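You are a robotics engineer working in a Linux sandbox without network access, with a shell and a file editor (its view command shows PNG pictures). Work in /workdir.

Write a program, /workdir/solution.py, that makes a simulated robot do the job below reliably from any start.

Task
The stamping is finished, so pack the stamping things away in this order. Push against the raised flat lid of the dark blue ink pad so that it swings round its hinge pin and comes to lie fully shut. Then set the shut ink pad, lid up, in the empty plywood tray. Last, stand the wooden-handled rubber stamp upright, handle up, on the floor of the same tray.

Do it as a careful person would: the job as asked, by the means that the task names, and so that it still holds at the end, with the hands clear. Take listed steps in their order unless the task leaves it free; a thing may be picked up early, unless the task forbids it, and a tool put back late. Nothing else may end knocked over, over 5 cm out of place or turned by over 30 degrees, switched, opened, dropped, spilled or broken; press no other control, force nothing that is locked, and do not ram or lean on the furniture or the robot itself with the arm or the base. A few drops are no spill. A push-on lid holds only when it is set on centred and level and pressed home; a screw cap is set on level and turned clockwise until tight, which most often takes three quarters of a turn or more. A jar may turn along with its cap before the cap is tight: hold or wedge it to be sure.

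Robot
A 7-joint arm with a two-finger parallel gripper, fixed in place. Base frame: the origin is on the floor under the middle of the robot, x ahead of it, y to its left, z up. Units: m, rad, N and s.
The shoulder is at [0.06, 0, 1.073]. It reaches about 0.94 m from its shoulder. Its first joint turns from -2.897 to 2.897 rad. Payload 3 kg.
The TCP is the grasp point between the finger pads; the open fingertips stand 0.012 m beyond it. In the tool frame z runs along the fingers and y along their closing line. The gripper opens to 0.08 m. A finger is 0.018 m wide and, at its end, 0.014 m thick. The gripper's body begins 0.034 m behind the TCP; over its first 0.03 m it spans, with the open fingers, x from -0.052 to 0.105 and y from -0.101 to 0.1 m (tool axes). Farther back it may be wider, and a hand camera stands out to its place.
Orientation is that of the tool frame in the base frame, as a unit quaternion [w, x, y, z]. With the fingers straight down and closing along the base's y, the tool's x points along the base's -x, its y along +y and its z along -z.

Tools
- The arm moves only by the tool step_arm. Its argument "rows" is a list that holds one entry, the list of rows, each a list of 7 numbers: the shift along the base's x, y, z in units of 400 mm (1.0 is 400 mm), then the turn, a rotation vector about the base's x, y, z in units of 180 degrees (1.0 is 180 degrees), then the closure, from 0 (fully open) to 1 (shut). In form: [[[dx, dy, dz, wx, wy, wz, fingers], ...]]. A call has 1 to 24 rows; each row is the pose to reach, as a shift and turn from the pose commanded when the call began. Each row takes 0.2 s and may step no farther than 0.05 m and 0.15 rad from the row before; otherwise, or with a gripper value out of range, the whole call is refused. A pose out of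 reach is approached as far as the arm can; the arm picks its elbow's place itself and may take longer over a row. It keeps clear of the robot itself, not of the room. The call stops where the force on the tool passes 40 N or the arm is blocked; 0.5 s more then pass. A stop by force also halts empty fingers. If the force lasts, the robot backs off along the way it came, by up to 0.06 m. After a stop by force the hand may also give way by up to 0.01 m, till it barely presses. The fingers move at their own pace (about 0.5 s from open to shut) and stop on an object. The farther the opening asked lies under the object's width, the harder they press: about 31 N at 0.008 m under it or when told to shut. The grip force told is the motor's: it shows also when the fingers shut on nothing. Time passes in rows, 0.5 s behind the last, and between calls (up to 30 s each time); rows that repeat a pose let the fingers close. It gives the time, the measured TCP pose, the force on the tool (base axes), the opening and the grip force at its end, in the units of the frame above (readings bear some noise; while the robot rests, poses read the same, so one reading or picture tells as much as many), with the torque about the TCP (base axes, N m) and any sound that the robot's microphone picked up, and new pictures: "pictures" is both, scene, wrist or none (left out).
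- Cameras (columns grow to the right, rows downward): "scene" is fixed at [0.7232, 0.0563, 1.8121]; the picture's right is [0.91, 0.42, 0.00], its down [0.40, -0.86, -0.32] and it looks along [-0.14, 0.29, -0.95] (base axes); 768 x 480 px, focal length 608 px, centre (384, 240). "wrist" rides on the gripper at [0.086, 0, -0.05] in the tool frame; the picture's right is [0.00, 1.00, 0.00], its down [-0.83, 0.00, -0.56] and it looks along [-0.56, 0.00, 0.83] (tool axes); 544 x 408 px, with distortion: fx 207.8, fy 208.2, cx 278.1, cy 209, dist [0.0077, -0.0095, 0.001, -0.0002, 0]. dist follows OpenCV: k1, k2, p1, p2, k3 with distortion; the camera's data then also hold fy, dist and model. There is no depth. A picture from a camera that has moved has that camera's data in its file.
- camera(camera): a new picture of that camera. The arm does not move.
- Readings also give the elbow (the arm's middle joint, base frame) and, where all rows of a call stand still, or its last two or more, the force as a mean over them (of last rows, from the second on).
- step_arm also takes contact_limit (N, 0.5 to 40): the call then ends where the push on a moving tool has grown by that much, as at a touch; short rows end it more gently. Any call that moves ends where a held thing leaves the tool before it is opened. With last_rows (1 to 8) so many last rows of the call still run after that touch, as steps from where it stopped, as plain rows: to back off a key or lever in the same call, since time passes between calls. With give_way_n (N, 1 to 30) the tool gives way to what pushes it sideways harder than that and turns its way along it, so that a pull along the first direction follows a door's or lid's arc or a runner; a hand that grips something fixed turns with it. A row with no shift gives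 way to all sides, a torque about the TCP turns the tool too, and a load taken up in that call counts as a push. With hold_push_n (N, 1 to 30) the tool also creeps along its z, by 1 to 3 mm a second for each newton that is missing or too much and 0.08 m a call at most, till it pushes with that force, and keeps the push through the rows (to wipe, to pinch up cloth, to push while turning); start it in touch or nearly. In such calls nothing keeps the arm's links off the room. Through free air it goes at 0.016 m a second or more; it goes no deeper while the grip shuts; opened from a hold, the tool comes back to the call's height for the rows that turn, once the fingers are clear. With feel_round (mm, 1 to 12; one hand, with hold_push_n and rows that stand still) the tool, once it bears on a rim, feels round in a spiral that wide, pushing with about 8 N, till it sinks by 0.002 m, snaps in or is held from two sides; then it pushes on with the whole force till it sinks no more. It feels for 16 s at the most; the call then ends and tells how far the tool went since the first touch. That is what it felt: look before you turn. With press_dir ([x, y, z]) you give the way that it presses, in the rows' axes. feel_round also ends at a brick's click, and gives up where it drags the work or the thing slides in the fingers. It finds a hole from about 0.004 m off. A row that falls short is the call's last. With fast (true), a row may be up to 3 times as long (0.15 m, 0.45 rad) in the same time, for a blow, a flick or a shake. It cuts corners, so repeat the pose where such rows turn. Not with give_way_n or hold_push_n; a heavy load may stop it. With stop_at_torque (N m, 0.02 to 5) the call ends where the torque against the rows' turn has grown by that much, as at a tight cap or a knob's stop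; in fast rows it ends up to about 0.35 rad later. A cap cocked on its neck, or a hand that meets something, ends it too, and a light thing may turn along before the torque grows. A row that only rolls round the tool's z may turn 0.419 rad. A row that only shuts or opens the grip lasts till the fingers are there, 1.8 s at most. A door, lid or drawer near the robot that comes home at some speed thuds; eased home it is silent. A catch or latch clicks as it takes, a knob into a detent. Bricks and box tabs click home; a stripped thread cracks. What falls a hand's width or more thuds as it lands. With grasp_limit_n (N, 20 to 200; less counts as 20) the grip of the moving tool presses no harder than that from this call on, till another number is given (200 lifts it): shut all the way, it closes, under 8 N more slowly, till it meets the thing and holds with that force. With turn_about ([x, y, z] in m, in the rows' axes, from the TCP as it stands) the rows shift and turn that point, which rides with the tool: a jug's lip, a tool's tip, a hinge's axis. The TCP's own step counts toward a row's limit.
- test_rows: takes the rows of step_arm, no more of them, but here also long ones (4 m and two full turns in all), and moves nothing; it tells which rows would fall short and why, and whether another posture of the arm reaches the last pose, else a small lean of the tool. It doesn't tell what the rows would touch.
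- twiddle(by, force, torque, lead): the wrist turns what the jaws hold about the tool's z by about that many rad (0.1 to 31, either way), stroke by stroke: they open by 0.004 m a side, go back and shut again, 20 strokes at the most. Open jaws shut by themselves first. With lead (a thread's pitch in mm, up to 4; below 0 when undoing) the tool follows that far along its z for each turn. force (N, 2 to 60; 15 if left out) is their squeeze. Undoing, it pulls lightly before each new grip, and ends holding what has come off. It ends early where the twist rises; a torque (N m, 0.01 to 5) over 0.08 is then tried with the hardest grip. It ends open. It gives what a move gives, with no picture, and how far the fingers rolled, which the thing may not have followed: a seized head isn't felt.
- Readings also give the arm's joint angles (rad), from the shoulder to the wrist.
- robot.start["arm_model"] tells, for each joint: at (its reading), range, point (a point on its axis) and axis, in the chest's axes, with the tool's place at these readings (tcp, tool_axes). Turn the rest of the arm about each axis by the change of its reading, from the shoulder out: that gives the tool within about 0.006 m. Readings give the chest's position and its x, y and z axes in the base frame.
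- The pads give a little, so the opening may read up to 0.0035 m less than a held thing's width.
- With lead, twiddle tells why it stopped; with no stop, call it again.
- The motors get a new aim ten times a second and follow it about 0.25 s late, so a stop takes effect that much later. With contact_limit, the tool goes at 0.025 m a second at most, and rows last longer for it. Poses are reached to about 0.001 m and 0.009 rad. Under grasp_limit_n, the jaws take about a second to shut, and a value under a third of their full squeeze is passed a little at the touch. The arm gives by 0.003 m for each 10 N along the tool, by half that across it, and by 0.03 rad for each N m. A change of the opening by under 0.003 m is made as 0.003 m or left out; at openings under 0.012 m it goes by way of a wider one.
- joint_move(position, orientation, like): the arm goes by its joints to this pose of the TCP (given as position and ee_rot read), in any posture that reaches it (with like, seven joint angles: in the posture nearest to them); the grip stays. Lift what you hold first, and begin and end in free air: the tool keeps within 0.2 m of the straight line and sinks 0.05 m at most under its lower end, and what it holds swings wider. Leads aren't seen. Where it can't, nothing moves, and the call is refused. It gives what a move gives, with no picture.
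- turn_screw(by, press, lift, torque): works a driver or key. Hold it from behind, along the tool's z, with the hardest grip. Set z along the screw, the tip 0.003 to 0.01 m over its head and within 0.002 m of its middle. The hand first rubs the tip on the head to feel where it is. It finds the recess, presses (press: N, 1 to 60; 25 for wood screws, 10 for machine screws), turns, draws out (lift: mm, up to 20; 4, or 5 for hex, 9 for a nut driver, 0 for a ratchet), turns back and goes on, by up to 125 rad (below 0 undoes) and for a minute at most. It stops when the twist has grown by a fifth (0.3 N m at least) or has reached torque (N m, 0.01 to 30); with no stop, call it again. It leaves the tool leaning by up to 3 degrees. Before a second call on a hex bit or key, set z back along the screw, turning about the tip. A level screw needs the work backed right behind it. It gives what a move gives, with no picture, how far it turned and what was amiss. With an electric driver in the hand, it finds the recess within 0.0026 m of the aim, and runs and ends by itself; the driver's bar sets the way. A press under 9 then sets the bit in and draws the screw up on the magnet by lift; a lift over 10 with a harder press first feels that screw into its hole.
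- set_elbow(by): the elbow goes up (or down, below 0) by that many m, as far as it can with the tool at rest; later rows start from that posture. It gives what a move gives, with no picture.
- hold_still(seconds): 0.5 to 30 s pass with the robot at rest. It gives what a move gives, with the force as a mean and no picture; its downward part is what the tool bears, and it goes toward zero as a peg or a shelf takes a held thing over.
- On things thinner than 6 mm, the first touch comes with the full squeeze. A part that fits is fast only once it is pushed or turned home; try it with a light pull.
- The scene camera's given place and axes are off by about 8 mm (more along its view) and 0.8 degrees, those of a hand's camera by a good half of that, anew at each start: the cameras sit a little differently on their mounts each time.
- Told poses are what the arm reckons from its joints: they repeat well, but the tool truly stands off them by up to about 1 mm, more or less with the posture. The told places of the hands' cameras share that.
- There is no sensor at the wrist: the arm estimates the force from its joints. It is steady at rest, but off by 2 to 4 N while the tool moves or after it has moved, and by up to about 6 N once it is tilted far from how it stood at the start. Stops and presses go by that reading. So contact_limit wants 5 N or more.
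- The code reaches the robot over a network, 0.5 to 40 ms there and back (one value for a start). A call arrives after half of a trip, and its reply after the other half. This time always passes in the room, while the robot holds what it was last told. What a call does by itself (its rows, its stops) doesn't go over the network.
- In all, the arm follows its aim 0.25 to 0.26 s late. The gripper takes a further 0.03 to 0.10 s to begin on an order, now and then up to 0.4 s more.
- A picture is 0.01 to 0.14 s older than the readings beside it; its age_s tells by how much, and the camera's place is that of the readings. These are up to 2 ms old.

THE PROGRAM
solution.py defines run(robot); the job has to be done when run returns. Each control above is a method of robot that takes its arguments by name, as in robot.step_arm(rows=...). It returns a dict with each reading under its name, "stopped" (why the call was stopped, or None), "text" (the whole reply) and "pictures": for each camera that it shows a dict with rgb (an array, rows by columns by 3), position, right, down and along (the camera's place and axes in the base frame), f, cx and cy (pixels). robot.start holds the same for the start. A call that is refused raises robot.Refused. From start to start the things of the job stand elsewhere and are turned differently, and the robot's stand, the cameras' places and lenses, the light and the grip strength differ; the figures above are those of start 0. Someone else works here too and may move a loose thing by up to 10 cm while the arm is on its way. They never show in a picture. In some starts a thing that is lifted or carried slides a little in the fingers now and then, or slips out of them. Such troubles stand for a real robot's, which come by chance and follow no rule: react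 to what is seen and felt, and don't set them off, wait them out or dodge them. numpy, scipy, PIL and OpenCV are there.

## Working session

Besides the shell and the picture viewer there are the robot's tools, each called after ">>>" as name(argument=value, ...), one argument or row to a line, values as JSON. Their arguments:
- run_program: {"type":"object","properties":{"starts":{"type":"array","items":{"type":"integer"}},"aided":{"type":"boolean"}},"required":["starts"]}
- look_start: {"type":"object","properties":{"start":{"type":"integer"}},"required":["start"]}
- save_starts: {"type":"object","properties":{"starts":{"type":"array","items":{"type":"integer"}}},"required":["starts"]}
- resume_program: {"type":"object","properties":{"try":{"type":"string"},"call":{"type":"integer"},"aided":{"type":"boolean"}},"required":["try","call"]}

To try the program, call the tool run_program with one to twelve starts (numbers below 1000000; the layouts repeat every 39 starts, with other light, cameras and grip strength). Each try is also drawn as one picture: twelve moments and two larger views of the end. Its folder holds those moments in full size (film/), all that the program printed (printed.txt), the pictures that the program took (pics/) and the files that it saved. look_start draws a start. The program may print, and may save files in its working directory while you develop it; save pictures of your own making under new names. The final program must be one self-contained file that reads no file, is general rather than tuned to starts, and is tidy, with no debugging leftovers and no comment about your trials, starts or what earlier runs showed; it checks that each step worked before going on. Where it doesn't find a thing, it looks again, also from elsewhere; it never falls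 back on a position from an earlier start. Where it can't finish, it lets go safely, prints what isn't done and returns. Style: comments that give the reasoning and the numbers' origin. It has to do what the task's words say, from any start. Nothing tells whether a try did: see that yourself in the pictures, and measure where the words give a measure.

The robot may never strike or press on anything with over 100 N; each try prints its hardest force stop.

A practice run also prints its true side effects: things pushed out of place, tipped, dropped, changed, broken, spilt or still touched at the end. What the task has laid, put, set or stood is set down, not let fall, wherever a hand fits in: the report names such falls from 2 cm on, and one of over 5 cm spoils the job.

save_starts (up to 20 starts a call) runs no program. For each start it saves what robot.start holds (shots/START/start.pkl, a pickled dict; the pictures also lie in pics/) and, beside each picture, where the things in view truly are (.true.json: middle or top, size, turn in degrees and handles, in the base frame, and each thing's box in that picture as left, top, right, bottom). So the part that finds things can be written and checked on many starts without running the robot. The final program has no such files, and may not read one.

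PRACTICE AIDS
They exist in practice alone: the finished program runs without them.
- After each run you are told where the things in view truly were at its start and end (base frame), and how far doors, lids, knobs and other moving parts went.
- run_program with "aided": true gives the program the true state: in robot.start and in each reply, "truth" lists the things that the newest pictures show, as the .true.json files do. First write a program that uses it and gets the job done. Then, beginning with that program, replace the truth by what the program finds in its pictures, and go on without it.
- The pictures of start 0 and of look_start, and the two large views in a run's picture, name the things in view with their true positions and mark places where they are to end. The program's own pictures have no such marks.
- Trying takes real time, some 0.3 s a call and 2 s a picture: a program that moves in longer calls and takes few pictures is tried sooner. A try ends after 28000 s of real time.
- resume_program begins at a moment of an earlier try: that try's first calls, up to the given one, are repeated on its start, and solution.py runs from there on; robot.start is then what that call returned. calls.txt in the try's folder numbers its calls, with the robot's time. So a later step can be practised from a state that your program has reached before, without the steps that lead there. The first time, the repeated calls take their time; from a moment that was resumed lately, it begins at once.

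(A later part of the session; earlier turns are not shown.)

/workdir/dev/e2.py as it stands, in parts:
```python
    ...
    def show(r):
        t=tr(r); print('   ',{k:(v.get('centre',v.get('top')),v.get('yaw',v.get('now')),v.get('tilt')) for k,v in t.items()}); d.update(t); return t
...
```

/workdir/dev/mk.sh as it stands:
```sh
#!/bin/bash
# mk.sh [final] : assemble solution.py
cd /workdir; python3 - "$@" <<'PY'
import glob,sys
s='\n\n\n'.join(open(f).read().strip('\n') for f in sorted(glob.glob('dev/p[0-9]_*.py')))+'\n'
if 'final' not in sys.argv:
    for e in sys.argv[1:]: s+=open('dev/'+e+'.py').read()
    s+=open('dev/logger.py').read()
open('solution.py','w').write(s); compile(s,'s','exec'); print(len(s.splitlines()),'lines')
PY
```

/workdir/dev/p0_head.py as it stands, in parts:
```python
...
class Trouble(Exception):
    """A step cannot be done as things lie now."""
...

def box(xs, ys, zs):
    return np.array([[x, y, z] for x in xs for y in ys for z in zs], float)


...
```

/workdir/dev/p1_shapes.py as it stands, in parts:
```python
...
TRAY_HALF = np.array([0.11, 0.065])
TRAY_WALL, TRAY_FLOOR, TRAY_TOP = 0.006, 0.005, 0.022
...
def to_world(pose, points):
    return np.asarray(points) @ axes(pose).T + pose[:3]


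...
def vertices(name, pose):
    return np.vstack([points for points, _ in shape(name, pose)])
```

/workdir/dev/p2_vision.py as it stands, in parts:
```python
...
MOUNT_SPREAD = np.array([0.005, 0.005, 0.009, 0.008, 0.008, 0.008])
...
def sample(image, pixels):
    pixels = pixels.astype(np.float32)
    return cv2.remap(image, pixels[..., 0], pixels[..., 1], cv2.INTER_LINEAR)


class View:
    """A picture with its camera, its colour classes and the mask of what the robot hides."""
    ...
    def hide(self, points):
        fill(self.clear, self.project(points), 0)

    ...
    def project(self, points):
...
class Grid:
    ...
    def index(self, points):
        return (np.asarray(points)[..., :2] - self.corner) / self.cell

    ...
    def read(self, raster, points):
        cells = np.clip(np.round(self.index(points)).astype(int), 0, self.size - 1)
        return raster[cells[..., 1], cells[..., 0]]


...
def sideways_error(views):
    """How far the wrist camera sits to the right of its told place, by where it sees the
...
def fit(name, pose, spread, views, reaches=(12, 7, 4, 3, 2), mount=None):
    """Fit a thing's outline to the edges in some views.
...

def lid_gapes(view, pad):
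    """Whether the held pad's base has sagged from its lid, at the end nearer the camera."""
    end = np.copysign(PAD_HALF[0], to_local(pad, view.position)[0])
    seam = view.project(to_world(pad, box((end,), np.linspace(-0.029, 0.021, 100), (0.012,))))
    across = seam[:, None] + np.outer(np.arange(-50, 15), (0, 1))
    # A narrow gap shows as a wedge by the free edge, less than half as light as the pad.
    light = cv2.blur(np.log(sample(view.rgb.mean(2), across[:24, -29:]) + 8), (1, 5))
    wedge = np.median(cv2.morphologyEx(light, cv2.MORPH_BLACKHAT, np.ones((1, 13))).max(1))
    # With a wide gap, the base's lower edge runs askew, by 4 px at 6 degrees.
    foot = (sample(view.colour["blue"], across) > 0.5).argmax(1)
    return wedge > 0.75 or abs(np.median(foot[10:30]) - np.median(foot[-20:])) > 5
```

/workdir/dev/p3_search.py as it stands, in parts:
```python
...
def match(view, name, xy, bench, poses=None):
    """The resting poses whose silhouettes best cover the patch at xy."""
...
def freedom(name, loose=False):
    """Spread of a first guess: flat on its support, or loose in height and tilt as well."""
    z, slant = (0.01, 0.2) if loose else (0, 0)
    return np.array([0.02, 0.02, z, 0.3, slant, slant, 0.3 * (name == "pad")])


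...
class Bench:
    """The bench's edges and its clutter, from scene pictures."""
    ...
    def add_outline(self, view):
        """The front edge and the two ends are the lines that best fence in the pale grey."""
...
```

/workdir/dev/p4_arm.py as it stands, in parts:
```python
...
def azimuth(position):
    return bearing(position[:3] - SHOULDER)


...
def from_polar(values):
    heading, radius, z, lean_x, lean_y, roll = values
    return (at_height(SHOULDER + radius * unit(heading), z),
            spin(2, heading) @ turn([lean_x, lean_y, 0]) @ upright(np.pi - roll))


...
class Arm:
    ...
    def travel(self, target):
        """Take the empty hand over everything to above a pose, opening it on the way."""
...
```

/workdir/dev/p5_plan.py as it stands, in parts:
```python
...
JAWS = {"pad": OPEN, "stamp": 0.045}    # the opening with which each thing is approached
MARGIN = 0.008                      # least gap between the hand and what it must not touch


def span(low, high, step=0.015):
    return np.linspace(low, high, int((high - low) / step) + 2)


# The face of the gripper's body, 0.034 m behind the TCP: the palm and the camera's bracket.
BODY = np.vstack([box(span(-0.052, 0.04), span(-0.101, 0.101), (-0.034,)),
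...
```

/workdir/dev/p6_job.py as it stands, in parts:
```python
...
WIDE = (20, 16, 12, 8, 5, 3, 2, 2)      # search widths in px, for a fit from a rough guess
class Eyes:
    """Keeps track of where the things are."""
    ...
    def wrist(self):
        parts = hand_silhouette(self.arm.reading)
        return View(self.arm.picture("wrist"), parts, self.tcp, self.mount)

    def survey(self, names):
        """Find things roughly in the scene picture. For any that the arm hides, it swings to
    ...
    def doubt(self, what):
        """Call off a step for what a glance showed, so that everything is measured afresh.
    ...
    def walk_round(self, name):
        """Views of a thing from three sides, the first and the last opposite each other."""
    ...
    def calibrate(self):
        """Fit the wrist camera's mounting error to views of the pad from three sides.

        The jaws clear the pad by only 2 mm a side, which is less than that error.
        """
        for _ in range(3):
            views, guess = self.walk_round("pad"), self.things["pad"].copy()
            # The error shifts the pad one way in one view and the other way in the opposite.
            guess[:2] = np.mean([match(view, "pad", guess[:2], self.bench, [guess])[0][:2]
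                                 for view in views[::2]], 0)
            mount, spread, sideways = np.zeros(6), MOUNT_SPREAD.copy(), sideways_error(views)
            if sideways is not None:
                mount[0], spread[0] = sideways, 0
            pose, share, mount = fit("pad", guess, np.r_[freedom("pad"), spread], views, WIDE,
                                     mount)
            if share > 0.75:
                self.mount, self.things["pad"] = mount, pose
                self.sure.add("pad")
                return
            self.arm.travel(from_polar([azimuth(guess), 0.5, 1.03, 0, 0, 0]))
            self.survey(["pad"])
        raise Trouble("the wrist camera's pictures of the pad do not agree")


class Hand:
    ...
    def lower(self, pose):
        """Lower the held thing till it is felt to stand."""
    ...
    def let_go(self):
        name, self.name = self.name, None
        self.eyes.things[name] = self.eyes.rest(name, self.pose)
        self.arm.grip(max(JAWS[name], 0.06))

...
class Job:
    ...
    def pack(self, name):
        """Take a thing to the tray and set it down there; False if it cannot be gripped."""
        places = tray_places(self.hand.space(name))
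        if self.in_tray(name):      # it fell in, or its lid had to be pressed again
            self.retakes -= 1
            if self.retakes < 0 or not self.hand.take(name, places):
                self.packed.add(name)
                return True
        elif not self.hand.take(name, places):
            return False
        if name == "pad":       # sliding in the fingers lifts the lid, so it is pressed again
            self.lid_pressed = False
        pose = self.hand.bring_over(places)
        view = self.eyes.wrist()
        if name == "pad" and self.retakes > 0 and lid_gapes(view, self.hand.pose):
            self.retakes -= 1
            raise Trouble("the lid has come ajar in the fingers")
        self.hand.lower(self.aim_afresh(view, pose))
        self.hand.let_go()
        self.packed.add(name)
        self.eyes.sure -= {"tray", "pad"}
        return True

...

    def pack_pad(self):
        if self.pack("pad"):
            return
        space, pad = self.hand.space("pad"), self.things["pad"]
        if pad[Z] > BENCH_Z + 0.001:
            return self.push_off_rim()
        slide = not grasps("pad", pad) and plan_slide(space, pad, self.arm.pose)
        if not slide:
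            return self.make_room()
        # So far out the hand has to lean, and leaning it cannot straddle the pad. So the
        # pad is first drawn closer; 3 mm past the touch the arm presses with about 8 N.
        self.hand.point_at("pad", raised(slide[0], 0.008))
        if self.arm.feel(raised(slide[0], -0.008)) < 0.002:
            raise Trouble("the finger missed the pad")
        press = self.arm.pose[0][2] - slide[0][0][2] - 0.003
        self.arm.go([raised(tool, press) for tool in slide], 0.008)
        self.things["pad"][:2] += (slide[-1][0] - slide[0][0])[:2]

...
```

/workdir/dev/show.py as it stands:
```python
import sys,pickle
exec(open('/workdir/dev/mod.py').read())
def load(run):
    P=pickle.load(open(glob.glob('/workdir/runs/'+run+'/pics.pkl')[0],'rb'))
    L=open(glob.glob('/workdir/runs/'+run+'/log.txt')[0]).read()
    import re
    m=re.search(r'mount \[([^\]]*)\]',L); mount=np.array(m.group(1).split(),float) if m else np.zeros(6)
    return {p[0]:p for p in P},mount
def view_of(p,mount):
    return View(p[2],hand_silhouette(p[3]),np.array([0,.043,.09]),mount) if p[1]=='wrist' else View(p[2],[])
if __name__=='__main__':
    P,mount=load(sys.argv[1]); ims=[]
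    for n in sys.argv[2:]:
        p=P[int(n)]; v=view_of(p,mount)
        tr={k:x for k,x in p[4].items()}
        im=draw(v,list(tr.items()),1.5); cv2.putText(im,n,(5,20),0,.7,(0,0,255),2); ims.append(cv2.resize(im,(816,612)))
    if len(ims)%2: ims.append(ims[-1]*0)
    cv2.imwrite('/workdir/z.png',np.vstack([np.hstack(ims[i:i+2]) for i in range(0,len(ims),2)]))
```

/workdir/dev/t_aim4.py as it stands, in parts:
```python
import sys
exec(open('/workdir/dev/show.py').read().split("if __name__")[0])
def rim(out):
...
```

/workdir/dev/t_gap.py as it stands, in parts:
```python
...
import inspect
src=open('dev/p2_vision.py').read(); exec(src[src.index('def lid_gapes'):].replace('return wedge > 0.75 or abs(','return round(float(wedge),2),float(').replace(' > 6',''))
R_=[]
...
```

```bash
cd /workdir && python3 - <<'E'
import re
p='dev/p2_vision.py'; s=open(p).read()
s=s.replace('''


def lid_gapes(view, pad):''','''

def tray_has_gone(view, tray):
    """Whether the grey bench shows where the nearby part of the tray's rim should be."""
    x, y = TRAY_HALF - 0.005
    rim = to_world(tray, np.vstack([box(span(-x, x, 0.003), (-y, y), (TRAY_TOP - 0.002,)),
                                    box((-x, x), span(-y, y, 0.003), (TRAY_TOP - 0.002,))]))
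    pixels = view.project(rim)[None]
    # Farther off the rim is seen at so flat an angle that it shines grey itself.
    seen = (sample(view.clear, pixels) > 0.99) & (np.linalg.norm(rim - view.position, axis=1) < 0.13)
    # A shift across the tray bares one of its sides, a quarter or more of what is in view.
    return (seen & (sample(view.colour["grey"], pixels) > 0.5)).sum() > 0.22 * max(seen.sum(), 20)


def lid_gapes(view, pad):''')
open(p,'w').write(s)

p='dev/p5_plan.py'; s=open(p).read()
sp='''def span(low, high, step=0.015):
    return np.linspace(low, high, int((high - low) / step) + 2)


'''
s=s.replace(sp,''); s=s.replace("must not touch\n\n\n# The face","must not touch\n\n# The face"); open(p,'w').write(s)
p='dev/p0_head.py'; s=open(p).read()
s=s.replace("def box(xs",sp+"def box(xs"); open(p,'w').write(s)

p='dev/p6_job.py'; s=open(p).read()
a=s.index("        for _ in range(3):\n            views, guess = self.walk_round"); b=s.index("        raise Trouble(\"the wrist camera's pictures")
s=s[:a]+'''        for enough in (0.75, 0.65, 0.55):   # a right fit has nearly all its outline on edges
            views, old = self.walk_round("pad"), self.things["pad"]
            mount, spread, sideways = np.zeros(6), MOUNT_SPREAD.copy(), sideways_error(views)
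            if sideways is not None:
                mount[0], spread[0] = sideways, 0
            # From afar, a raised lid seen edge-on passes for a shut one; so guess afresh too.
            starts = [old.copy(), *match(views[1], "pad", old[:2], self.bench)[:2]]
            for start in starts:
                # The error shifts the pad one way in one view and back in the opposite one.
                start[:2] = np.mean([match(view, "pad", start[:2], self.bench, [start])[0][:2]
                                     for view in views[::2]], 0)
            pose, share, mount = max(
                (fit("pad", start, np.r_[freedom("pad"), spread], views, WIDE, mount)
                 for start in starts), key=lambda result: result[1])
            if share > enough:
                self.mount, self.things["pad"] = mount, pose
                self.sure.add("pad")
                return
            self.arm.travel(from_polar([azimuth(old), 0.5, 1.03, 0, 0, 0]))
            self.survey(["pad"])
'''+s[b:]
a=s.index("        view = self.eyes.wrist()\n        if name == \"pad\" and self.retakes"); b=s.index("    def pack_pad(self):")
s=s[:a]+'''        self.check_over_tray(name)
        self.hand.lower(pose)
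        self.hand.let_go()
        self.packed.add(name)
        self.eyes.sure -= {"tray", "pad"}
        return True

    def check_over_tray(self, name):
        """A last look before a thing is lowered: the lid must be shut and the tray there."""
        view = self.eyes.wrist()
        if name == "pad" and self.retakes > 0 and lid_gapes(view, self.hand.pose):
            self.retakes -= 1
            raise Trouble("the lid has come ajar in the fingers")
        view.hide(vertices(name, self.hand.pose))
        if tray_has_gone(view, self.things["tray"]):
            self.eyes.sure.discard("tray")
            self.eyes.doubt("the tray")

'''+s[b:]
open(p,'w').write(s)
E
sed -n '/def match/,/return distinct/p' dev/p3_search.py | tail -12
cat > dev/t_cal.py <<'E'
import sys,time
exec(open('/workdir/dev/show.py').read().split("if __name__")[0])
import re
class A: pass
for d in sorted(glob.glob('runs/00[78]_*')):
    P,m=load(d[5:]); L=open(d+'/log.txt').read()
    first=int(re.findall(r'#(\d+) t',L[:L.index('fit pad n3')])[-3]); ks=[k for k in sorted(P) if P[k][1]=='wrist' and k>first][:3]
    x=re.search(r'pad\(([-\d.]+) ([-\d.]+) [\d.]+ y([-\d]+) t0 l([-\d.]+)',L).groups()
    e=Eyes.__new__(Eyes); e.bench=Bench(); e.bench.add_outline(View([p for p in P.values() if p[1]=='scene'][0][2],[]))
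    e.things={'pad':np.array([float(x[0]),float(x[1]),.76,np.radians(float(x[2])),0,0,np.radians(float(x[3]))])}; e.sure=set()
    e.walk_round=lambda n:[view_of(P[k],np.zeros(6)) for k in ks]
    t=time.time()
    try: e.calibrate()
    except Exception as ex: print(d,'FAIL',ex); continue
    print(d[-3:],(e.things['pad']-P[ks[0]][4]['pad'])[[0,1,3,6]]*1e3,'%.1fs'%(time.time()-t))
E
python3 dev/t_cal.py
```

```text
                      lambda points: stencil.index(view.cast(points, stencil.z)))
        score = sum(cv2.matchTemplate(gain[c], part, cv2.TM_CCORR) for c, part in drawn.items())
        _, peak, _, corner = cv2.minMaxLoc(score)
        pose[:2] += grid.corner + np.array(corner) * cell - stencil.corner
        ranked.append((peak, pose))
    ranked.sort(key=lambda entry: -entry[0])
    distinct = []
    for peak, pose in ranked:
        if peak > 0.75 * ranked[0][0] and all(
                np.abs(wrap(pose[YAW:] - other[YAW:])).max() > 0.3 for other in distinct):
            distinct.append(pose)
    return distinct[:4]
t39 [-0.3971 -0.9054  2.4032  2.0119] 0.6s
t40 [-0.1126  0.639   2.8497 -1.067 ] 0.5s
t41 [ -0.3982   1.3041   5.8407 -15.5666] 0.6s
t42 [ 0.7606 -2.7373  2.4826  5.1011] 0.4s
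t43 [-0.7506  0.9441 -2.5264  0.2333] 0.5s
t44 [   0.8344    1.2426 6284.6183   -6.8165] 0.5s
t64 [ 0.0204  1.9368 -4.8101 -4.4599] 0.5s
t74 [-0.3467 -1.152   4.3583 -0.3963] 0.5s
131 [ 2.7582 -1.4501 -5.9957 -6.2566] 0.5s
runs/008_start45 FAIL list index out of range
t47 [-1.4958 -0.654  -3.6479  4.6281] 0.5s
t48 [ 0.9602 -0.9042 -4.2878 -2.3903] 0.5s
t49 [ 0.7226 -0.3109  2.3109 -5.606 ] 0.4s
t50 [  0.0621   2.0438 -18.5535 -10.1481] 0.4s
t51 [ 0.0127 -0.2012  0.6432  0.9712] 0.5s
t52 [ 0.6809  1.0249 -4.1542 -3.0555] 0.4s
t54 [-0.0258  0.653  -0.4782 -3.2215] 0.4s
t85 [-0.2721 -0.7205 10.7029 -0.2591] 0.5s
```

```bash
cd /workdir && head -12 runs/008_start45/log.txt | cut -c1-250; python3 - <<'E'
p='dev/p3_search.py'; s=open(p).read()
s=s.replace('''    distinct = []
    for peak, pose in ranked:
''','''    distinct = [ranked[0][1]]
    for peak, pose in ranked[1:]:
''')
open(p,'w').write(s)
E
python3 dev/t_cal.py | grep 45
```

```text
  survey tray(0.021 0.587 0.760 y9 t0) E[-2.1 1.1 0.0 y0.7] stamp(0.251 0.547 0.760 y121 t0) E[-0.6 2.1 0.0 y0.4] pad(0.562 0.524 0.760 y53 t0 l104.1) E[0.0 3.7 0.0 y0.4 L105.0]
   #2 t5.8 step n20 p[0.5623 0.523  0.9   ] lean0 rho0.81 q0.49,1.01 F[ 1.8 -0.1 -1.4] w0.0800  
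   #3 t6.5 step n1 p[0.5621 0.5231 0.9001] lean0 rho0.80 q0.49,1.00 F[ 0.9  1.  -1.5] w0.0800  
   #5 t9.9 step n14 p[0.5616 0.524  0.9495] lean0 rho-0.80 q0.77,-0.50 F[ 1.4 -0.7 -1.4] w0.0800  
   #6 t11.3 set_ n0 p[0.5616 0.5242 0.9495] lean0 rho-0.79 q0.29,-0.69 F[ 1.4 -1.7 -0.4] w0.0800  
   #8 t14.7 step n14 p[0.5619 0.5237 0.9002] lean0 rho-2.35 q0.53,-2.12 F[ 2.8 -0.3 -1.8] w0.0800  
     fit pad n3 share 1.00 tint,vis 0.95 1.00 pad(0.560 0.520 0.760 y53 t0 l104.8) E[-1.5 -0.3 0.0 y-0.3 L105.0]
  mount [ 0.0004 -0.0005 -0.005   0.0067 -0.0008 -0.0007] pad(0.560 0.520 0.760 y53 t0 l104.8) E[-1.5 -0.3 0.0 y-0.3 L105.0]
> look tray
   #10 t18.7 step n17 p[0.021  0.5872 0.9303] lean0 rho-2.35 q0.91,-2.02 F[ 1.   0.9 -1.5] w0.0800  
   #11 t20.1 set_ n0 p[0.0212 0.5871 0.9305] lean0 rho-2.35 q0.47,-2.21 F[ 1.3 -0.6 -1.3] w0.0800  
     fit tray n1 share 0.99 tint,vis 0.98 1.00 tray(0.024 0.586 0.760 y8 t0) E[0.5 -0.1 0.0 y0.5]
t64 [ 0.0204  1.9368 -4.8101 -4.4599] 0.5s
131 [ 2.7582 -1.4501 -5.9957 -6.2566] 0.5s
runs/008_start45 FAIL 'Eyes' object has no attribute 'arm'
```

```bash
cd /workdir && dev/mk.sh
```

```text
1696 lines
```

>>> run_program(
  starts=[93,94,95,96,97,137,99,100,101,102],
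  aided=true,
)

```text
start 93: the program ran to its end; ended at 132 s after 81 calls; force stops 0; side effects: none; picture: runs/009_start93/film.png
truly, at the start (base frame, m): lid of the ink pad middle [0.631, 0.629, 0.806], turned to 105.0 degrees (shut 0.0, open 180.0); ink pad middle [0.667, 0.596, 0.767], turned 47.0 degrees; plywood tray top [0.066, 0.656, 0.765], turned 87.0 degrees; rubber stamp middle [0.18, 0.556, 0.795], turned -5.0 degrees; plywood tray middle [0.066, 0.656, 0.771], turned 87.0 degrees; padauk pipe bowl middle [0.067, 0.863, 0.776], turned -85.0 degrees; oblong dish middle [0.095, 0.878, 0.769], turned 2.0 degrees; pat of beeswax middle [0.177, 0.869, 0.769], turned -35.0 degrees
truly, at the end (base frame, m): lid of the ink pad middle [0.07, 0.691, 0.781], turned to -0.0 degrees (shut 0.0, open 180.0); ink pad middle [0.07, 0.692, 0.772], turned 87.0 degrees; plywood tray top [0.066, 0.656, 0.765], turned 87.0 degrees; rubber stamp middle [0.065, 0.59, 0.8], turned -3.0 degrees; plywood tray middle [0.066, 0.656, 0.771], turned 87.0 degrees; padauk pipe bowl middle [0.067, 0.863, 0.776], turned -85.0 degrees; oblong dish middle [0.095, 0.878, 0.769], turned 2.0 degrees; pat of beeswax middle [0.177, 0.869, 0.769], turned -35.0 degrees; padauk pipe stem middle [0.128, 0.901, 0.776], turned 176.0 degrees; paper towel middle [0.065, 0.915, 0.76], its own corners [[-0.185, 0.775, 0.761], [0.315, 0.775, 0.762], [0.315, 1.055, 0.763], [-0.185, 1.055, 0.76]], 100% lying open; blue polishing cloth middle [0.07, 0.93, 0.773], its own corners [[0.051, 0.899, 0.767], [0.098, 0.91, 0.77], [0.089, 0.956, 0.765], [0.041, 0.949, 0.768]], 94% lying open; rubber ring middle [0.114, 0.959, 0.762]; rubber ring middle [-0.097, 0.94,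 0.785]; walnut pipe stem middle [-0.113, 0.941, 0.795], turned 55.0 degrees; rubber ring middle [0.129, 0.982, 0.762]; walnut pipe bowl middle [-0.113, 0.941, 0.779], turned 55.0 degrees
truly, parts that move: lid of the ink pad turns from 0 (shut) to 180 (open) degrees: 105 at the start, -0 to 105 on the way, -0 at the end; switch of the buffer turns from -12 (shut) to 12 (open) degrees: -12 at the start, -12 to -12 on the way, -12 at the end; left eye shield of the buffer turns from 0 (shut) to 95 (open) degrees: -0 at the start, -0 to -0 on the way, -0 at the end; wheels of the buffer turns from 0 (shut) to 360 (open) degrees: 0 at the start, 0 to 0 on the way, 0 at the end
Packed away.

start 94: the program ran to its end; ended at 170 s after 112 calls; force stops 0; side effects: none; picture: runs/009_start94/film.png
truly, at the start (base frame, m): lid of the ink pad middle [0.831, 0.156, 0.806], turned to 105.0 degrees (shut 0.0, open 180.0); ink pad middle [0.783, 0.152, 0.767], turned -86.0 degrees; plywood tray top [0.426, 0.52, 0.765], turned -25.0 degrees; rubber stamp middle [0.637, 0.295, 0.795], turned 10.0 degrees
truly, at the end (base frame, m): lid of the ink pad middle [0.462, 0.503, 0.781], turned to -0.0 degrees (shut 0.0, open 180.0); ink pad middle [0.462, 0.503, 0.772], turned -26.0 degrees; plywood tray top [0.426, 0.52, 0.765], turned -25.0 degrees; rubber stamp middle [0.374, 0.54, 0.8], turned 67.0 degrees; plywood tray middle [0.426, 0.52, 0.771], turned -25.0 degrees; padauk pipe bowl middle [0.586, 0.634, 0.776], turned -130.0 degrees; oblong dish middle [0.617, 0.625, 0.769], turned -43.0 degrees; pat of beeswax middle [0.669, 0.56, 0.769], turned -80.0 degrees; padauk pipe stem middle [0.657, 0.618, 0.776], turned 131.0 degrees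; paper towel middle [0.622, 0.672, 0.76], its own corners [[0.346, 0.75, 0.761], [0.7, 0.396, 0.762], [0.898, 0.594, 0.763], [0.544, 0.948, 0.76]], 100% lying open; blue polishing cloth middle [0.636, 0.678, 0.773], its own corners [[0.601, 0.671, 0.767], [0.642, 0.645, 0.77], [0.667, 0.684, 0.765], [0.629, 0.713, 0.768]], 94% lying open; rubber ring middle [0.466, 0.778, 0.785]; bloodwood pipe stem middle [0.454, 0.789, 0.794], turned 18.0 degrees; bloodwood pipe bowl middle [0.454, 0.789, 0.778], turned 18.0 degrees; rubber ring middle [0.688, 0.669, 0.762]; rubber ring middle [0.715, 0.674, 0.762]
truly, parts that move: lid of the ink pad turns from 0 (shut) to 180 (open) degrees: 105 at the start, -0 to 105 on the way, -0 at the end; switch of the buffer turns from -12 (shut) to 12 (open) degrees: -12 at the start, -12 to -12 on the way, -12 at the end; wheels of the buffer turns from 0 (shut) to 360 (open) degrees: 0 at the start, 0 to 0 on the way, 0 at the end
Packed away.

start 95: the program ran to its end; ended at 174 s after 122 calls; force stops 0; side effects: none; picture: runs/009_start95/film.png
truly, at the start (base frame, m): lid of the ink pad middle [0.349, 0.677, 0.806], turned to 105.0 degrees (shut 0.0, open 180.0); ink pad middle [0.394, 0.661, 0.767], turned 70.0 degrees; plywood tray top [0.14, 0.59, 0.765], turned 150.0 degrees; rubber stamp middle [0.345, 0.536, 0.795], turned 52.0 degrees; plywood tray middle [0.14, 0.59, 0.771], turned 150.0 degrees; padauk pipe bowl middle [0.017, 0.863, 0.776], turned -85.0 degrees
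truly, at the end (base frame, m): lid of the ink pad middle [0.172, 0.571, 0.781], turned to -0.0 degrees (shut 0.0, open 180.0); ink pad middle [0.172, 0.571, 0.772], turned -30.0 degrees; plywood tray top [0.14, 0.59, 0.765], turned 150.0 degrees; rubber stamp middle [0.09, 0.623, 0.8], turned 60.0 degrees; plywood tray middle [0.14, 0.59, 0.771], turned 150.0 degrees; pat of beeswax middle [0.127, 0.869, 0.769], turned -35.0 degrees; padauk pipe bowl middle [0.017, 0.863, 0.776], turned -85.0 degrees; oblong dish middle [0.045, 0.878, 0.769], turned 2.0 degrees; padauk pipe stem middle [0.078, 0.902, 0.776], turned 176.0 degrees; paper towel middle [0.015, 0.915, 0.76], its own corners [[-0.235, 0.775, 0.761], [0.265, 0.775, 0.762], [0.265, 1.055, 0.763], [-0.235, 1.055, 0.76]], 100% lying open
truly, parts that move: lid of the ink pad turns from 0 (shut) to 180 (open) degrees: 105 at the start, -0 to 105 on the way, -0 at the end; left eye shield of the buffer turns from 0 (shut) to 95 (open) degrees: -0 at the start, -0 to -0 on the way, -0 at the end; wheels of the buffer turns from 0 (shut) to 360 (open) degrees: 0 at the start, 0 to 0 on the way, 0 at the end; switch of the buffer turns from -12 (shut) to 12 (open) degrees: -12 at the start, -12 to -12 on the way, -12 at the end
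Trouble: the pad slipped out of the fingers.
Trouble: the pad slipped out of the fingers.
Packed away.

start 96: the program ran to its end; ended at 240 s after 162 calls; force stops 0; side effects: none; picture: runs/009_start96/film.png
truly, at the start (base frame, m): lid of the ink pad middle [0.766, 0.045, 0.806], turned to 105.0 degrees (shut 0.0, open 180.0); ink pad middle [0.774, -0.003, 0.767], turned 9.0 degrees; plywood tray top [0.375, 0.485, 0.765], turned 69.0 degrees; rubber stamp middle [0.702, 0.255, 0.795], turned 124.0 degrees; plywood tray middle [0.375, 0.485, 0.771], turned 69.0 degrees; padauk pipe bowl middle [0.657, 0.563, 0.776], turned -130.0 degrees; bloodwood pipe stem middle [0.525, 0.719, 0.794], turned 18.0 degrees; rubber ring middle [0.537, 0.707, 0.785]; oblong dish middle [0.688, 0.554, 0.769], turned -43.0 degrees; bloodwood pipe bowl middle [0.525, 0.719, 0.778], turned 18.0 degrees; pat of beeswax middle [0.74, 0.489, 0.769], turned -80.0 degrees
truly, at the end (base frame, m): lid of the ink pad middle [0.459, 0.413, 0.776], turned to -0.0 degrees (shut 0.0, open 180.0); ink pad middle [0.459, 0.413, 0.767], turned 68.0 degrees; plywood tray top [0.375, 0.485, 0.765], turned 69.0 degrees; rubber stamp middle [0.702, 0.255, 0.795], turned 124.0 degrees; plywood tray middle [0.375, 0.485, 0.771], turned 69.0 degrees; padauk pipe bowl middle [0.657, 0.563, 0.776], turned -130.0 degrees; oblong dish middle [0.688, 0.554, 0.769], turned -43.0 degrees; pat of beeswax middle [0.74, 0.489, 0.769], turned -80.0 degrees; rubber ring middle [0.537, 0.707, 0.785]; bloodwood pipe stem middle [0.525, 0.719, 0.794], turned 18.0 degrees; padauk pipe stem middle [0.728, 0.547, 0.776], turned 131.0 degrees; paper towel middle [0.693, 0.601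, 0.76], its own corners [[0.417, 0.679, 0.761], [0.771, 0.325, 0.762], [0.969, 0.523, 0.763], [0.615, 0.877, 0.76]], 100% lying open; bloodwood pipe bowl middle [0.525, 0.719, 0.778], turned 18.0 degrees; blue polishing cloth middle [0.707, 0.607, 0.773], its own corners [[0.672, 0.6, 0.767], [0.713, 0.574, 0.77], [0.738, 0.613, 0.765], [0.7, 0.642, 0.768]], 94% lying open; rubber ring middle [0.596, 0.733, 0.785]; walnut pipe stem middle [0.586, 0.746, 0.795], turned 10.0 degrees
truly, parts that move: lid of the ink pad turns from 0 (shut) to 180 (open) degrees: 105 at the start, -0 to 105 on the way, -0 at the end; switch of the buffer turns from -12 (shut) to 12 (open) degrees: -12 at the start, -12 to -12 on the way, -12 at the end
Trouble: the pad met something on its way down.
Trouble: the pad slipped out of the fingers.
Trouble: the hand cannot get at the pad.
Trouble: the hand cannot get at the pad.
Trouble: the hand cannot get at the pad.
Trouble: the hand cannot get at the pad.
Trouble: the hand cannot get at the pad.
Trouble: the hand cannot get at the pad.
Trouble: the hand cannot get at the pad.
Trouble: the hand cannot get at the pad.
Trouble: the hand cannot get at the pad.
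Trouble: the hand cannot get at the pad.
Trouble: the hand cannot get at the pad.
Trouble: the hand cannot get at the pad.
Trouble: the hand cannot get at the pad.
Trouble: the hand cannot get at the pad.
Not done: set the ink pad in the tray; stand the stamp in the tray.

start 97: the program ran to its end; ended at 181 s after 110 calls; force stops 0; side effects: none; picture: runs/009_start97/film.png
truly, at the start (base frame, m): lid of the ink pad middle [0.907, 0.061, 0.806], turned to 105.0 degrees (shut 0.0, open 180.0); ink pad middle [0.866, 0.036, 0.767], turned -58.0 degrees; plywood tray top [0.352, 0.56, 0.765], turned -169.0 degrees; rubber stamp middle [0.639, 0.331, 0.795], turned 81.0 degrees
truly, at the end (base frame, m): lid of the ink pad middle [0.389, 0.567, 0.781], turned to -0.0 degrees (shut 0.0, open 180.0); ink pad middle [0.389, 0.567, 0.772], turned 10.0 degrees; plywood tray top [0.352, 0.56, 0.765], turned -169.0 degrees; rubber stamp middle [0.295, 0.546, 0.8], turned 101.0 degrees; plywood tray middle [0.352, 0.56, 0.771], turned -169.0 degrees; padauk pipe bowl middle [0.586, 0.633, 0.776], turned -130.0 degrees; bloodwood pipe stem middle [0.454, 0.789, 0.794], turned 18.0 degrees; rubber ring middle [0.466, 0.778, 0.785]; bloodwood pipe bowl middle [0.454, 0.789, 0.778], turned 18.0 degrees; oblong dish middle [0.617, 0.625, 0.769], turned -43.0 degrees; walnut pipe stem middle [0.515, 0.816, 0.795], turned 10.0 degrees; rubber ring middle [0.525, 0.804, 0.785]; paper towel middle [0.622, 0.672, 0.76], its own corners [[0.347, 0.75, 0.761], [0.7, 0.396, 0.762], [0.898, 0.594, 0.763], [0.545, 0.948, 0.76]], 100% lying open; blue polishing cloth middle [0.636, 0.678, 0.773], its own corners [[0.601, 0.671, 0.767], [0.643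, 0.645, 0.77], [0.668, 0.684, 0.765], [0.629, 0.713, 0.768]], 94% lying open; padauk pipe stem middle [0.658, 0.617, 0.776], turned 131.0 degrees; walnut pipe bowl middle [0.515, 0.816, 0.779], turned 10.0 degrees
truly, parts that move: lid of the ink pad turns from 0 (shut) to 180 (open) degrees: 105 at the start, -0 to 105 on the way, -0 at the end; switch of the buffer turns from -12 (shut) to 12 (open) degrees: -12 at the start, -12 to -12 on the way, -12 at the end; right eye shield of the buffer turns from 0 (shut) to 95 (open) degrees: -0 at the start, -0 to -0 on the way, -0 at the end; wheels of the buffer turns from 0 (shut) to 360 (open) degrees: 0 at the start, 0 to 0 on the way, 0 at the end
Trouble: the pad slipped out of the fingers.
Packed away.

start 137: the program ran to its end; ended at 117 s after 74 calls; force stops 0; side effects: none; picture: runs/009_start137/film.png
truly, at the start (base frame, m): lid of the ink pad middle [0.787, 0.218, 0.806], turned to 105.0 degrees (shut 0.0, open 180.0); ink pad middle [0.738, 0.221, 0.767], turned -93.0 degrees; plywood tray top [0.184, 0.622, 0.765], turned -71.0 degrees; rubber stamp middle [0.51, 0.394, 0.795], turned -5.0 degrees
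truly, at the end (base frame, m): lid of the ink pad middle [0.195, 0.59, 0.781], turned to -0.0 degrees (shut 0.0, open 180.0); ink pad middle [0.195, 0.59, 0.772], turned -71.0 degrees; plywood tray top [0.184, 0.622, 0.765], turned -71.0 degrees; rubber stamp middle [0.167, 0.683, 0.8], turned 18.0 degrees; plywood tray middle [0.184, 0.622, 0.771], turned -71.0 degrees; padauk pipe bowl middle [0.48, 0.74, 0.776], turned -130.0 degrees; oblong dish middle [0.511, 0.731, 0.769], turned -43.0 degrees; paper towel middle [0.516, 0.778, 0.76], its own corners [[0.24, 0.856, 0.761], [0.594, 0.502, 0.762], [0.792, 0.7, 0.763], [0.438, 1.054, 0.76]], 100% lying open
truly, parts that move: lid of the ink pad turns from 0 (shut) to 180 (open) degrees: 105 at the start, -0 to 105 on the way, -0 at the end; wheels of the buffer turns from 0 (shut) to 360 (open) degrees: 0 at the start, 0 to 0 on the way, 0 at the end; switch of the buffer turns from -12 (shut) to 12 (open) degrees: -12 at the start, -12 to -12 on the way, -12 at the end
Packed away.

start 99: the program ran to its end; ended at 497 s after 373 calls; force stops 0; side effects: stamp tipped; work tray was pushed out of place; picture: runs/009_start99/film.png
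truly, at the start (base frame, m): lid of the ink pad middle [0.666, 0.25, 0.806], turned to 105.0 degrees (shut 0.0, open 180.0); ink pad middle [0.68, 0.203, 0.767], turned 17.0 degrees; plywood tray top [0.279, 0.526, 0.765], turned 132.0 degrees; rubber stamp middle [0.614, 0.344, 0.795], turned 150.0 degrees
truly, at the end (base frame, m): lid of the ink pad middle [0.41, 0.626, 0.781], turned to -0.0 degrees (shut 0.0, open 180.0); ink pad middle [0.41, 0.626, 0.772], turned 132.0 degrees; plywood tray top [0.374, 0.634, 0.765], turned 132.0 degrees; rubber stamp middle [0.546, 0.4, 0.773], turned 167.0 degrees
truly, parts that move: lid of the ink pad turns from 0 (shut) to 180 (open) degrees: 105 at the start, -0 to 105 on the way, -0 at the end; switch of the buffer turns from -12 (shut) to 12 (open) degrees: -12 at the start, -12 to -12 on the way, -12 at the end
Trouble: the lid has come ajar in the fingers.
Trouble: the pad met something on its way down.
Trouble: the stamp slipped out of the fingers.
Trouble: cannot find the stamp.
Trouble: cannot find the stamp.
Trouble: cannot find the stamp.
Trouble: cannot find the stamp.
Trouble: cannot find the stamp.
Trouble: cannot find the stamp.
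Trouble: cannot find the stamp.
Trouble: cannot find the stamp.
Trouble: cannot find the stamp.
Trouble: cannot find the stamp.
Trouble: cannot find the stamp.
Trouble: cannot find the stamp.
Trouble: cannot find the stamp.
Trouble: cannot find the stamp.
Not done: stand the stamp in the tray.

start 100: the program ran to its end; ended at 120 s after 74 calls; force stops 0; side effects: none; picture: runs/009_start100/film.png
truly, at the start (base frame, m): lid of the ink pad middle [0.856, 0.055, 0.806], turned to 105.0 degrees (shut 0.0, open 180.0); ink pad middle [0.867, 0.007, 0.767], turned 12.0 degrees; plywood tray top [0.433, 0.466, 0.765], turned -70.0 degrees; rubber stamp middle [0.655, 0.289, 0.795], turned -64.0 degrees; plywood tray middle [0.433, 0.466, 0.771], turned -70.0 degrees; bloodwood pipe stem middle [0.525, 0.719, 0.794], turned 18.0 degrees; rubber ring middle [0.537, 0.707, 0.785]; bloodwood pipe bowl middle [0.525, 0.719, 0.778], turned 18.0 degrees; padauk pipe bowl middle [0.657, 0.563, 0.776], turned -130.0 degrees
truly, at the end (base frame, m): lid of the ink pad middle [0.448, 0.431, 0.781], turned to -0.0 degrees (shut 0.0, open 180.0); ink pad middle [0.447, 0.431, 0.772], turned 110.0 degrees; plywood tray top [0.434, 0.466, 0.765], turned -70.0 degrees; rubber stamp middle [0.416, 0.519, 0.8], turned 20.0 degrees; plywood tray middle [0.434, 0.466, 0.771], turned -70.0 degrees; padauk pipe bowl middle [0.657, 0.563, 0.776], turned -130.0 degrees; oblong dish middle [0.688, 0.554, 0.769], turned -43.0 degrees; bloodwood pipe stem middle [0.525, 0.719, 0.794], turned 18.0 degrees; bloodwood pipe bowl middle [0.525, 0.719, 0.778], turned 18.0 degrees; pat of beeswax middle [0.74, 0.489, 0.769], turned -80.0 degrees; padauk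 pipe stem middle [0.728, 0.547, 0.776], turned 131.0 degrees; paper towel middle [0.693, 0.601, 0.76], its own corners [[0.417, 0.679, 0.761], [0.771, 0.325, 0.762], [0.969, 0.523, 0.763], [0.615, 0.877, 0.76]], 100% lying open; blue polishing cloth middle [0.707, 0.607, 0.773], its own corners [[0.672, 0.6, 0.767], [0.713, 0.574, 0.77], [0.738, 0.613, 0.765], [0.7, 0.642, 0.768]], 94% lying open; walnut pipe stem middle [0.586, 0.746, 0.795], turned 10.0 degrees; walnut pipe bowl middle [0.586, 0.746, 0.779], turned 10.0 degrees; maple pipe stem middle [0.63, 0.764, 0.794], turned 17.0 degrees
truly, parts that move: lid of the ink pad turns from 0 (shut) to 180 (open) degrees: 105 at the start, -0 to 105 on the way, -0 at the end; switch of the buffer turns from -12 (shut) to 12 (open) degrees: -12 at the start, -12 to -12 on the way, -12 at the end; left eye shield of the buffer turns from 0 (shut) to 95 (open) degrees: -0 at the start, -0 to -0 on the way, -0 at the end; wheels of the buffer turns from 0 (shut) to 360 (open) degrees: 0 at the start, 0 to 0 on the way, 0 at the end
Packed away.

start 101: the program ran to its end; ended at 122 s after 79 calls; force stops 0; side effects: none; picture: runs/009_start101/film.png
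truly, at the start (base frame, m): lid of the ink pad middle [0.496, 0.633, 0.806], turned to 105.0 degrees (shut 0.0, open 180.0); ink pad middle [0.504, 0.585, 0.767], turned 9.0 degrees; plywood tray top [-0.001, 0.647, 0.765], turned 41.0 degrees; rubber stamp middle [0.178, 0.637, 0.795], turned -130.0 degrees; plywood tray middle [-0.001, 0.647, 0.771], turned 41.0 degrees; padauk pipe bowl middle [0.067, 0.863, 0.776], turned -85.0 degrees
truly, at the end (base frame, m): lid of the ink pad middle [0.027, 0.673, 0.781], turned to -0.0 degrees (shut 0.0, open 180.0); ink pad middle [0.027, 0.673, 0.772], turned 41.0 degrees; plywood tray top [-0.001, 0.647, 0.765], turned 41.0 degrees; rubber stamp middle [-0.042, 0.605, 0.8], turned -49.0 degrees; plywood tray middle [-0.001, 0.647, 0.771], turned 41.0 degrees; padauk pipe bowl middle [0.067, 0.863, 0.776], turned -85.0 degrees; oblong dish middle [0.095, 0.878, 0.769], turned 2.0 degrees; padauk pipe stem middle [0.128, 0.901, 0.776], turned 176.0 degrees; pat of beeswax middle [0.177, 0.869, 0.769], turned -35.0 degrees; paper towel middle [0.065, 0.915, 0.76], its own corners [[-0.185, 0.775, 0.761], [0.315, 0.775, 0.762], [0.315, 1.055, 0.763], [-0.185, 1.055, 0.76]], 100% lying open; order list middle [-0.168, 0.956, 0.761], its own corners [[-0.267, 0.81, 0.76], [-0.052, 0.824, 0.761], [-0.07, 1.102, 0.76], [-0.285, 1.088, 0.76]], 100% lying open
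truly, parts that move: lid of the ink pad turns from 0 (shut) to 180 (open) degrees: 105 at the start, -0 to 105 on the way, -0 at the end; switch of the buffer turns from -12 (shut) to 12 (open) degrees: -12 at the start, -12 to -12 on the way, -12 at the end
Packed away.

start 102: the program ran to its end; ended at 129 s after 78 calls; force stops 0; side effects: none; picture: runs/009_start102/film.png
truly, at the start (base frame, m): lid of the ink pad middle [0.746, 0.202, 0.806], turned to 105.0 degrees (shut 0.0, open 180.0); ink pad middle [0.747, 0.153, 0.767], turned 0.0 degrees; plywood tray top [0.1, 0.66, 0.765], turned -50.0 degrees; rubber stamp middle [0.389, 0.404, 0.795], turned 0.0 degrees; plywood tray middle [0.1, 0.66, 0.771], turned -50.0 degrees
truly, at the end (base frame, m): lid of the ink pad middle [0.124, 0.634, 0.781], turned to -0.0 degrees (shut 0.0, open 180.0); ink pad middle [0.124, 0.634, 0.772], turned 129.0 degrees; plywood tray top [0.1, 0.66, 0.765], turned -50.0 degrees; rubber stamp middle [0.065, 0.709, 0.8], turned 40.0 degrees; plywood tray middle [0.1, 0.66, 0.771], turned -50.0 degrees; bloodwood pipe stem middle [0.277, 0.895, 0.794], turned 18.0 degrees; rubber ring middle [0.29, 0.884, 0.785]; padauk pipe bowl middle [0.41, 0.739, 0.776], turned -130.0 degrees; bloodwood pipe bowl middle [0.277, 0.895, 0.778], turned 18.0 degrees; oblong dish middle [0.441, 0.731, 0.769], turned -43.0 degrees; walnut pipe stem middle [0.338, 0.922, 0.795], turned 10.0 degrees; walnut pipe bowl middle [0.338, 0.922, 0.779], turned 10.0 degrees; paper towel middle [0.445, 0.778, 0.76], its own corners [[0.17, 0.856, 0.761], [0.523, 0.502, 0.762], [0.721, 0.7, 0.763], [0.368, 1.054, 0.76]], 100% lying open; padauk pipe stem middle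 [0.481, 0.723, 0.776], turned 131.0 degrees; blue polishing cloth middle [0.46, 0.784, 0.773], its own corners [[0.424, 0.777, 0.767], [0.466, 0.751, 0.77], [0.491, 0.79, 0.765], [0.452, 0.819, 0.768]], 94% lying open; pat of beeswax middle [0.492, 0.666, 0.769], turned -80.0 degrees
truly, parts that move: lid of the ink pad turns from 0 (shut) to 180 (open) degrees: 105 at the start, -0 to 105 on the way, -0 at the end; left eye shield of the buffer turns from 0 (shut) to 95 (open) degrees: -0 at the start, -0 to -0 on the way, -0 at the end; switch of the buffer turns from -12 (shut) to 12 (open) degrees: -12 at the start, -12 to -12 on the way, -12 at the end; wheels of the buffer turns from 0 (shut) to 360 (open) degrees: 0 at the start, 0 to 0 on the way, 0 at the end
Packed away.
```

```bash
cd /workdir && L=runs/009_start99/log.txt; n=$(grep -n "cannot find" $L | head -1 | cut -d: -f1); head -$n $L | grep -v "     fit" | cut -c1-215 | sed -n '/pack_pad/,$p' | head -150
```

```text
> pack_pad
> take pad
   #23 t41.0 step n14 p[0.6812 0.2033 0.8998] lean0 rho0.01 q-0.26,-0.10 F[-1.2 -2.6 -1.6] w0.0796  
  obs#24 pad(0.682 0.204 0.760 y18 t0 l-2.1) E[0.1 1.0 0.0 y0.6 L-0.0] unsure:
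   #25 t45.4 step n11 p[0.6814 0.2037 0.8088] lean0 rho0.01 q-0.21,-0.12 F[-1.2  1.3  1.1] w0.0796 8 
  obs#26 pad(0.682 0.203 0.760 y18 t0 l-0.9) E[0.0 0.2 0.0 y0.7 L-0.0] unsure:
> straddle pad
   #27 t46.6 step n3 p[0.682  0.2037 0.7958] lean0 rho0.01 q-0.20,-0.13 F[-0.3 -0.2  1.1] w0.0796  
   #28 t48.6 step n7 p[0.6823 0.2024 0.7737] lean0 rho0.01 q-0.19,-0.14 F[-0.2  0.8  1.2] w0.0796 6 
   #29 t49.9 step n3 p[0.6823 0.2024 0.7736] lean0 rho0.01 q-0.19,-0.14 F[0.  0.6 1.4] w0.0745  
   #30 t51.3 step n3 p[0.6815 0.2029 0.8097] lean0 rho0.01 q-0.23,-0.14 F[ 0.1 -0.8  0. ] w0.0745  
   #31 t55.8 step n20 p[0.4008 0.4328 0.8097] lean0 rho-0.90 q0.11,-0.82 F[-0.4  1.5 -0.8] w0.0742  
   #32 t58.0 step n8 p[0.3025 0.4996 0.8092] lean0 rho-1.18 q0.24,-1.02 F[3.2 0.6 0.4] w0.0742  
  gapes#33 True pad(0.303 0.500 0.796 y132 t0 l0.0) E[3.6 2.7 16.7 y-0.1 L26.8 T22]
! pack_pad: the lid has come ajar in the fingers
> empty
> put
   #34 t59.1 step n2 p[0.3025 0.4996 0.8099] lean0 rho-1.18 q0.24,-1.02 F[2.8 1.  0.1] w0.0742  
   #35 t61.9 step n11 p[0.4084 0.6257 0.8092] lean0 rho-1.24 q0.22,-1.11 F[ 0.7  0.1 -0.6] w0.0742  
> lower
   #36 t62.8 step n2 p[0.4096 0.6252 0.8059] lean0 rho-1.24 q0.23,-1.12 F[ 0.1  0.8 -0.4] w0.0742  
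   #37 t64.5 step n12 p[0.4092 0.6263 0.7943] lean0 rho-1.24 q0.23,-1.11 F[-0.6  0.   1.2] w0.0742 6 r 6: TOUCH; the commanded pose now lies on the row's line, as far along as the tool got
   #38 t65.4 step n2 p[0.4092 0.6244 0.8046] lean0 rho-1.25 q0.23,-1.12 F[-0.1  0.1 -1.9] w0.0742  
! lower: the pad met something on its way down
! put: the pad met something on its way down
   #39 t66.9 step n10 p[0.4093 0.6254 0.7938] lean0 rho-1.25 q0.23,-1.11 F[ 0.7 -1.4  1.8] w0.0742 6 r 5: TOUCH; the commanded pose now lies on the row's line, as far along as the tool got
   #40 t68.3 step n3 p[0.4093 0.6244 0.7939] lean0 rho-1.25 q0.23,-1.11 F[ 0.4 -0.9  1. ] w0.0799  
> look tray
   #41 t70.0 step n6 p[0.4088 0.6246 0.9002] lean0 rho-1.25 q0.27,-1.13 F[-1.6  0.2 -0.3] w0.0799  
   #42 t71.7 step n6 p[0.2783 0.5271 0.9292] lean0 rho-1.25 q0.39,-1.15 F[-1.1  2.   0.9] w0.0799  
  obs#43 tray(0.372 0.636 0.760 y132 t0) E[-1.5 1.9 0.0 y0.1] unsure: stamp pad
   #44 t73.4 step n5 p[0.372  0.6356 0.9305] lean0 rho-1.25 q0.32,-1.12 F[-1.9 -1.5  0.9] w0.0799  
  obs#45 tray(0.373 0.634 0.760 y132 t0) E[-1.0 0.4 0.0 y0.2] unsure: stamp pad
> look stamp
   #46 t76.5 step n11 p[0.6135 0.3452 0.9   ] lean0 rho-1.25 q0.13,-1.20 F[-0.7  0.1  1.4] w0.0799  
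  obs#47 stamp(0.613 0.346 0.760 y149 t0) E[-0.5 1.7 0.0 y-0.5] unsure: pad
> look pad
   #48 t79.3 step n11 p[0.4091 0.6262 0.8998] lean0 rho-1.25 q0.28,-1.13 F[0.6 0.5 0.4] w0.0799  
  obs#49 pad(0.408 0.627 0.765 y132 t0 l11.7) E[-2.3 1.1 0.0 y0.3 L13.1] unsure:
> shut_lid
   #50 t83.2 step n14 p[0.4221 0.6394 0.9002] lean0 rho0.31 q-0.02,0.30 F[-0.2 -0.2  0.8] w0.0799  
  obs#51 pad(0.409 0.626 0.765 y133 t0 l13.1) E[-1.2 0.2 0.0 y0.6 L13.1] unsure:
   #52 t84.9 step n3 p[0.4221 0.6394 0.9002] lean0 rho0.31 q-0.02,0.30 F[-0.3 -0.2  0.8] w0.0000  
   #53 t89.0 step n10 p[0.4215 0.64   0.8146] lean0 rho0.32 q-0.01,0.32 F[ 0.   0.3 -1.3] w0.0000 8 
   #54 t90.3 step n3 p[0.4242 0.6424 0.8006] lean0 rho0.31 q-0.01,0.31 F[-1.5  1.   0.6] w0.0000 12 
   #55 t91.7 step n5 p[0.4245 0.6429 0.7942] lean0 rho0.31 q-0.01,0.31 F[-1.2 -0.8  1.9] w0.0000 8 r 4: TOUCH; the commanded pose now lies on the row's line, as far along as the tool got
> look pad
   #56 t93.5 step n6 p[0.4241 0.6419 0.8996] lean0 rho0.32 q-0.01,0.32 F[ 2.4 -0.2 -1.4] w0.0000  
   #57 t94.4 step n2 p[0.4092 0.6263 0.9003] lean0 rho0.30 q0.00,0.30 F[0.6 1.5 1.1] w0.0796  
  obs#58 pad(0.408 0.627 0.765 y132 t0 l-0.1) E[-1.7 0.9 0.0 y0.2 L-0.0] unsure:
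> pack_pad
> take pad
> pack_stamp
> take stamp
   #59 t97.8 step n11 p[0.6134 0.3454 0.8998] lean0 rho0.04 q-0.13,-0.01 F[0.8 0.8 0.9] w0.0796  
  obs#60 stamp(0.613 0.345 0.760 y150 t0) E[-0.6 1.3 0.0 y-0.1] unsure:
   #61 t100.7 step n7 p[0.6134 0.3458 0.8489] lean0 rho0.04 q-0.12,-0.02 F[0.5 0.8 1.1] w0.0796 8 
  obs#62 stamp(0.614 0.345 0.760 y150 t0) E[-0.2 0.8 0.0 y0.4] unsure:
   #63 t102.1 step n3 p[0.6135 0.346  0.8491] lean0 rho0.05 q-0.12,-0.01 F[-0.8  0.3  0.6] w0.0446  
> straddle stamp
   #64 t103.2 step n3 p[0.6138 0.3445 0.8355] lean0 rho0.03 q-0.11,-0.04 F[0.3 0.4 0.1] w0.0446  
   #65 t105.1 step n7 p[0.6141 0.3453 0.8144] lean0 rho0.03 q-0.10,-0.04 F[-0.3  0.2  1. ] w0.0446 6 
   #66 t106.5 step n3 p[0.614  0.3451 0.8142] lean0 rho0.03 q-0.10,-0.04 F[-0.9  0.3  1.2] w0.0238  
   #67 t107.8 step n3 p[0.6138 0.3448 0.85  ] lean0 rho0.03 q-0.11,-0.03 F[-0.9  1.  -2.5] w0.0238  
   #68 t110.2 step n20 p[0.5385 0.4773 0.8499] lean0 rho-0.20 q-0.01,-0.20 F[ 0.8 -1.   0.4] w0.0000  r 10: the held thing left the tool
! pack_stamp: the stamp slipped out of the fingers
> empty
> look tray
   #69 t111.5 step n4 p[0.5382 0.477  0.9002] lean0 rho-0.19 q-0.01,-0.19 F[-0.6 -1.  -1.6] w0.0000  
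   #70 t113.6 step n7 p[0.3728 0.6349 0.9293] lean0 rho-0.20 q0.13,-0.15 F[-0.6  0.   0.3] w0.0799  
  obs#71 tray(0.373 0.635 0.760 y132 t0) E[-1.3 1.3 0.0 y0.1] unsure: stamp pad
> look stamp
   #72 t115.6 step n7 p[0.5394 0.4767 0.9007] lean0 rho-0.20 q-0.01,-0.21 F[-0.3 -0.1 -0.1] w0.0799  
  obs#73 stamp(0.539 0.477 0.760 y176 t0) E[-7.4 77.1 22.0 y9.2 T90] unsure: stamp pad
   #75 t120.7 step n17 p[ 0.5786 -0.0306  1.0294] lean0 rho0.00 q-0.37,0.01 F[0.9 0.7 0.6] w0.0799  
   #78 t124.1 step n7 p[0.5414 0.1984 1.0303] lean0 rho0.00 q-0.13,0.01 F[-0.5  0.9  1.9] w0.0799  
   #81 t127.3 step n7 p[0.4064 0.3871 1.0297] lean0 rho-0.00 q0.12,-0.01 F[-1.7 -0.2 -0.5] w0.0799  
   #84 t130.8 step n7 p[0.2038 0.4996 1.0306] lean0 rho0.00 q0.36,-0.01 F[ 0.5  0.2 -0.6] w0.0799  
   #87 t134.5 step n7 p[-0.0274  0.5122  1.0301] lean0 rho-0.00 q0.60,-0.03 F[-0.5  0.6  0.3] w0.0799  
! survey: cannot find the stamp
```

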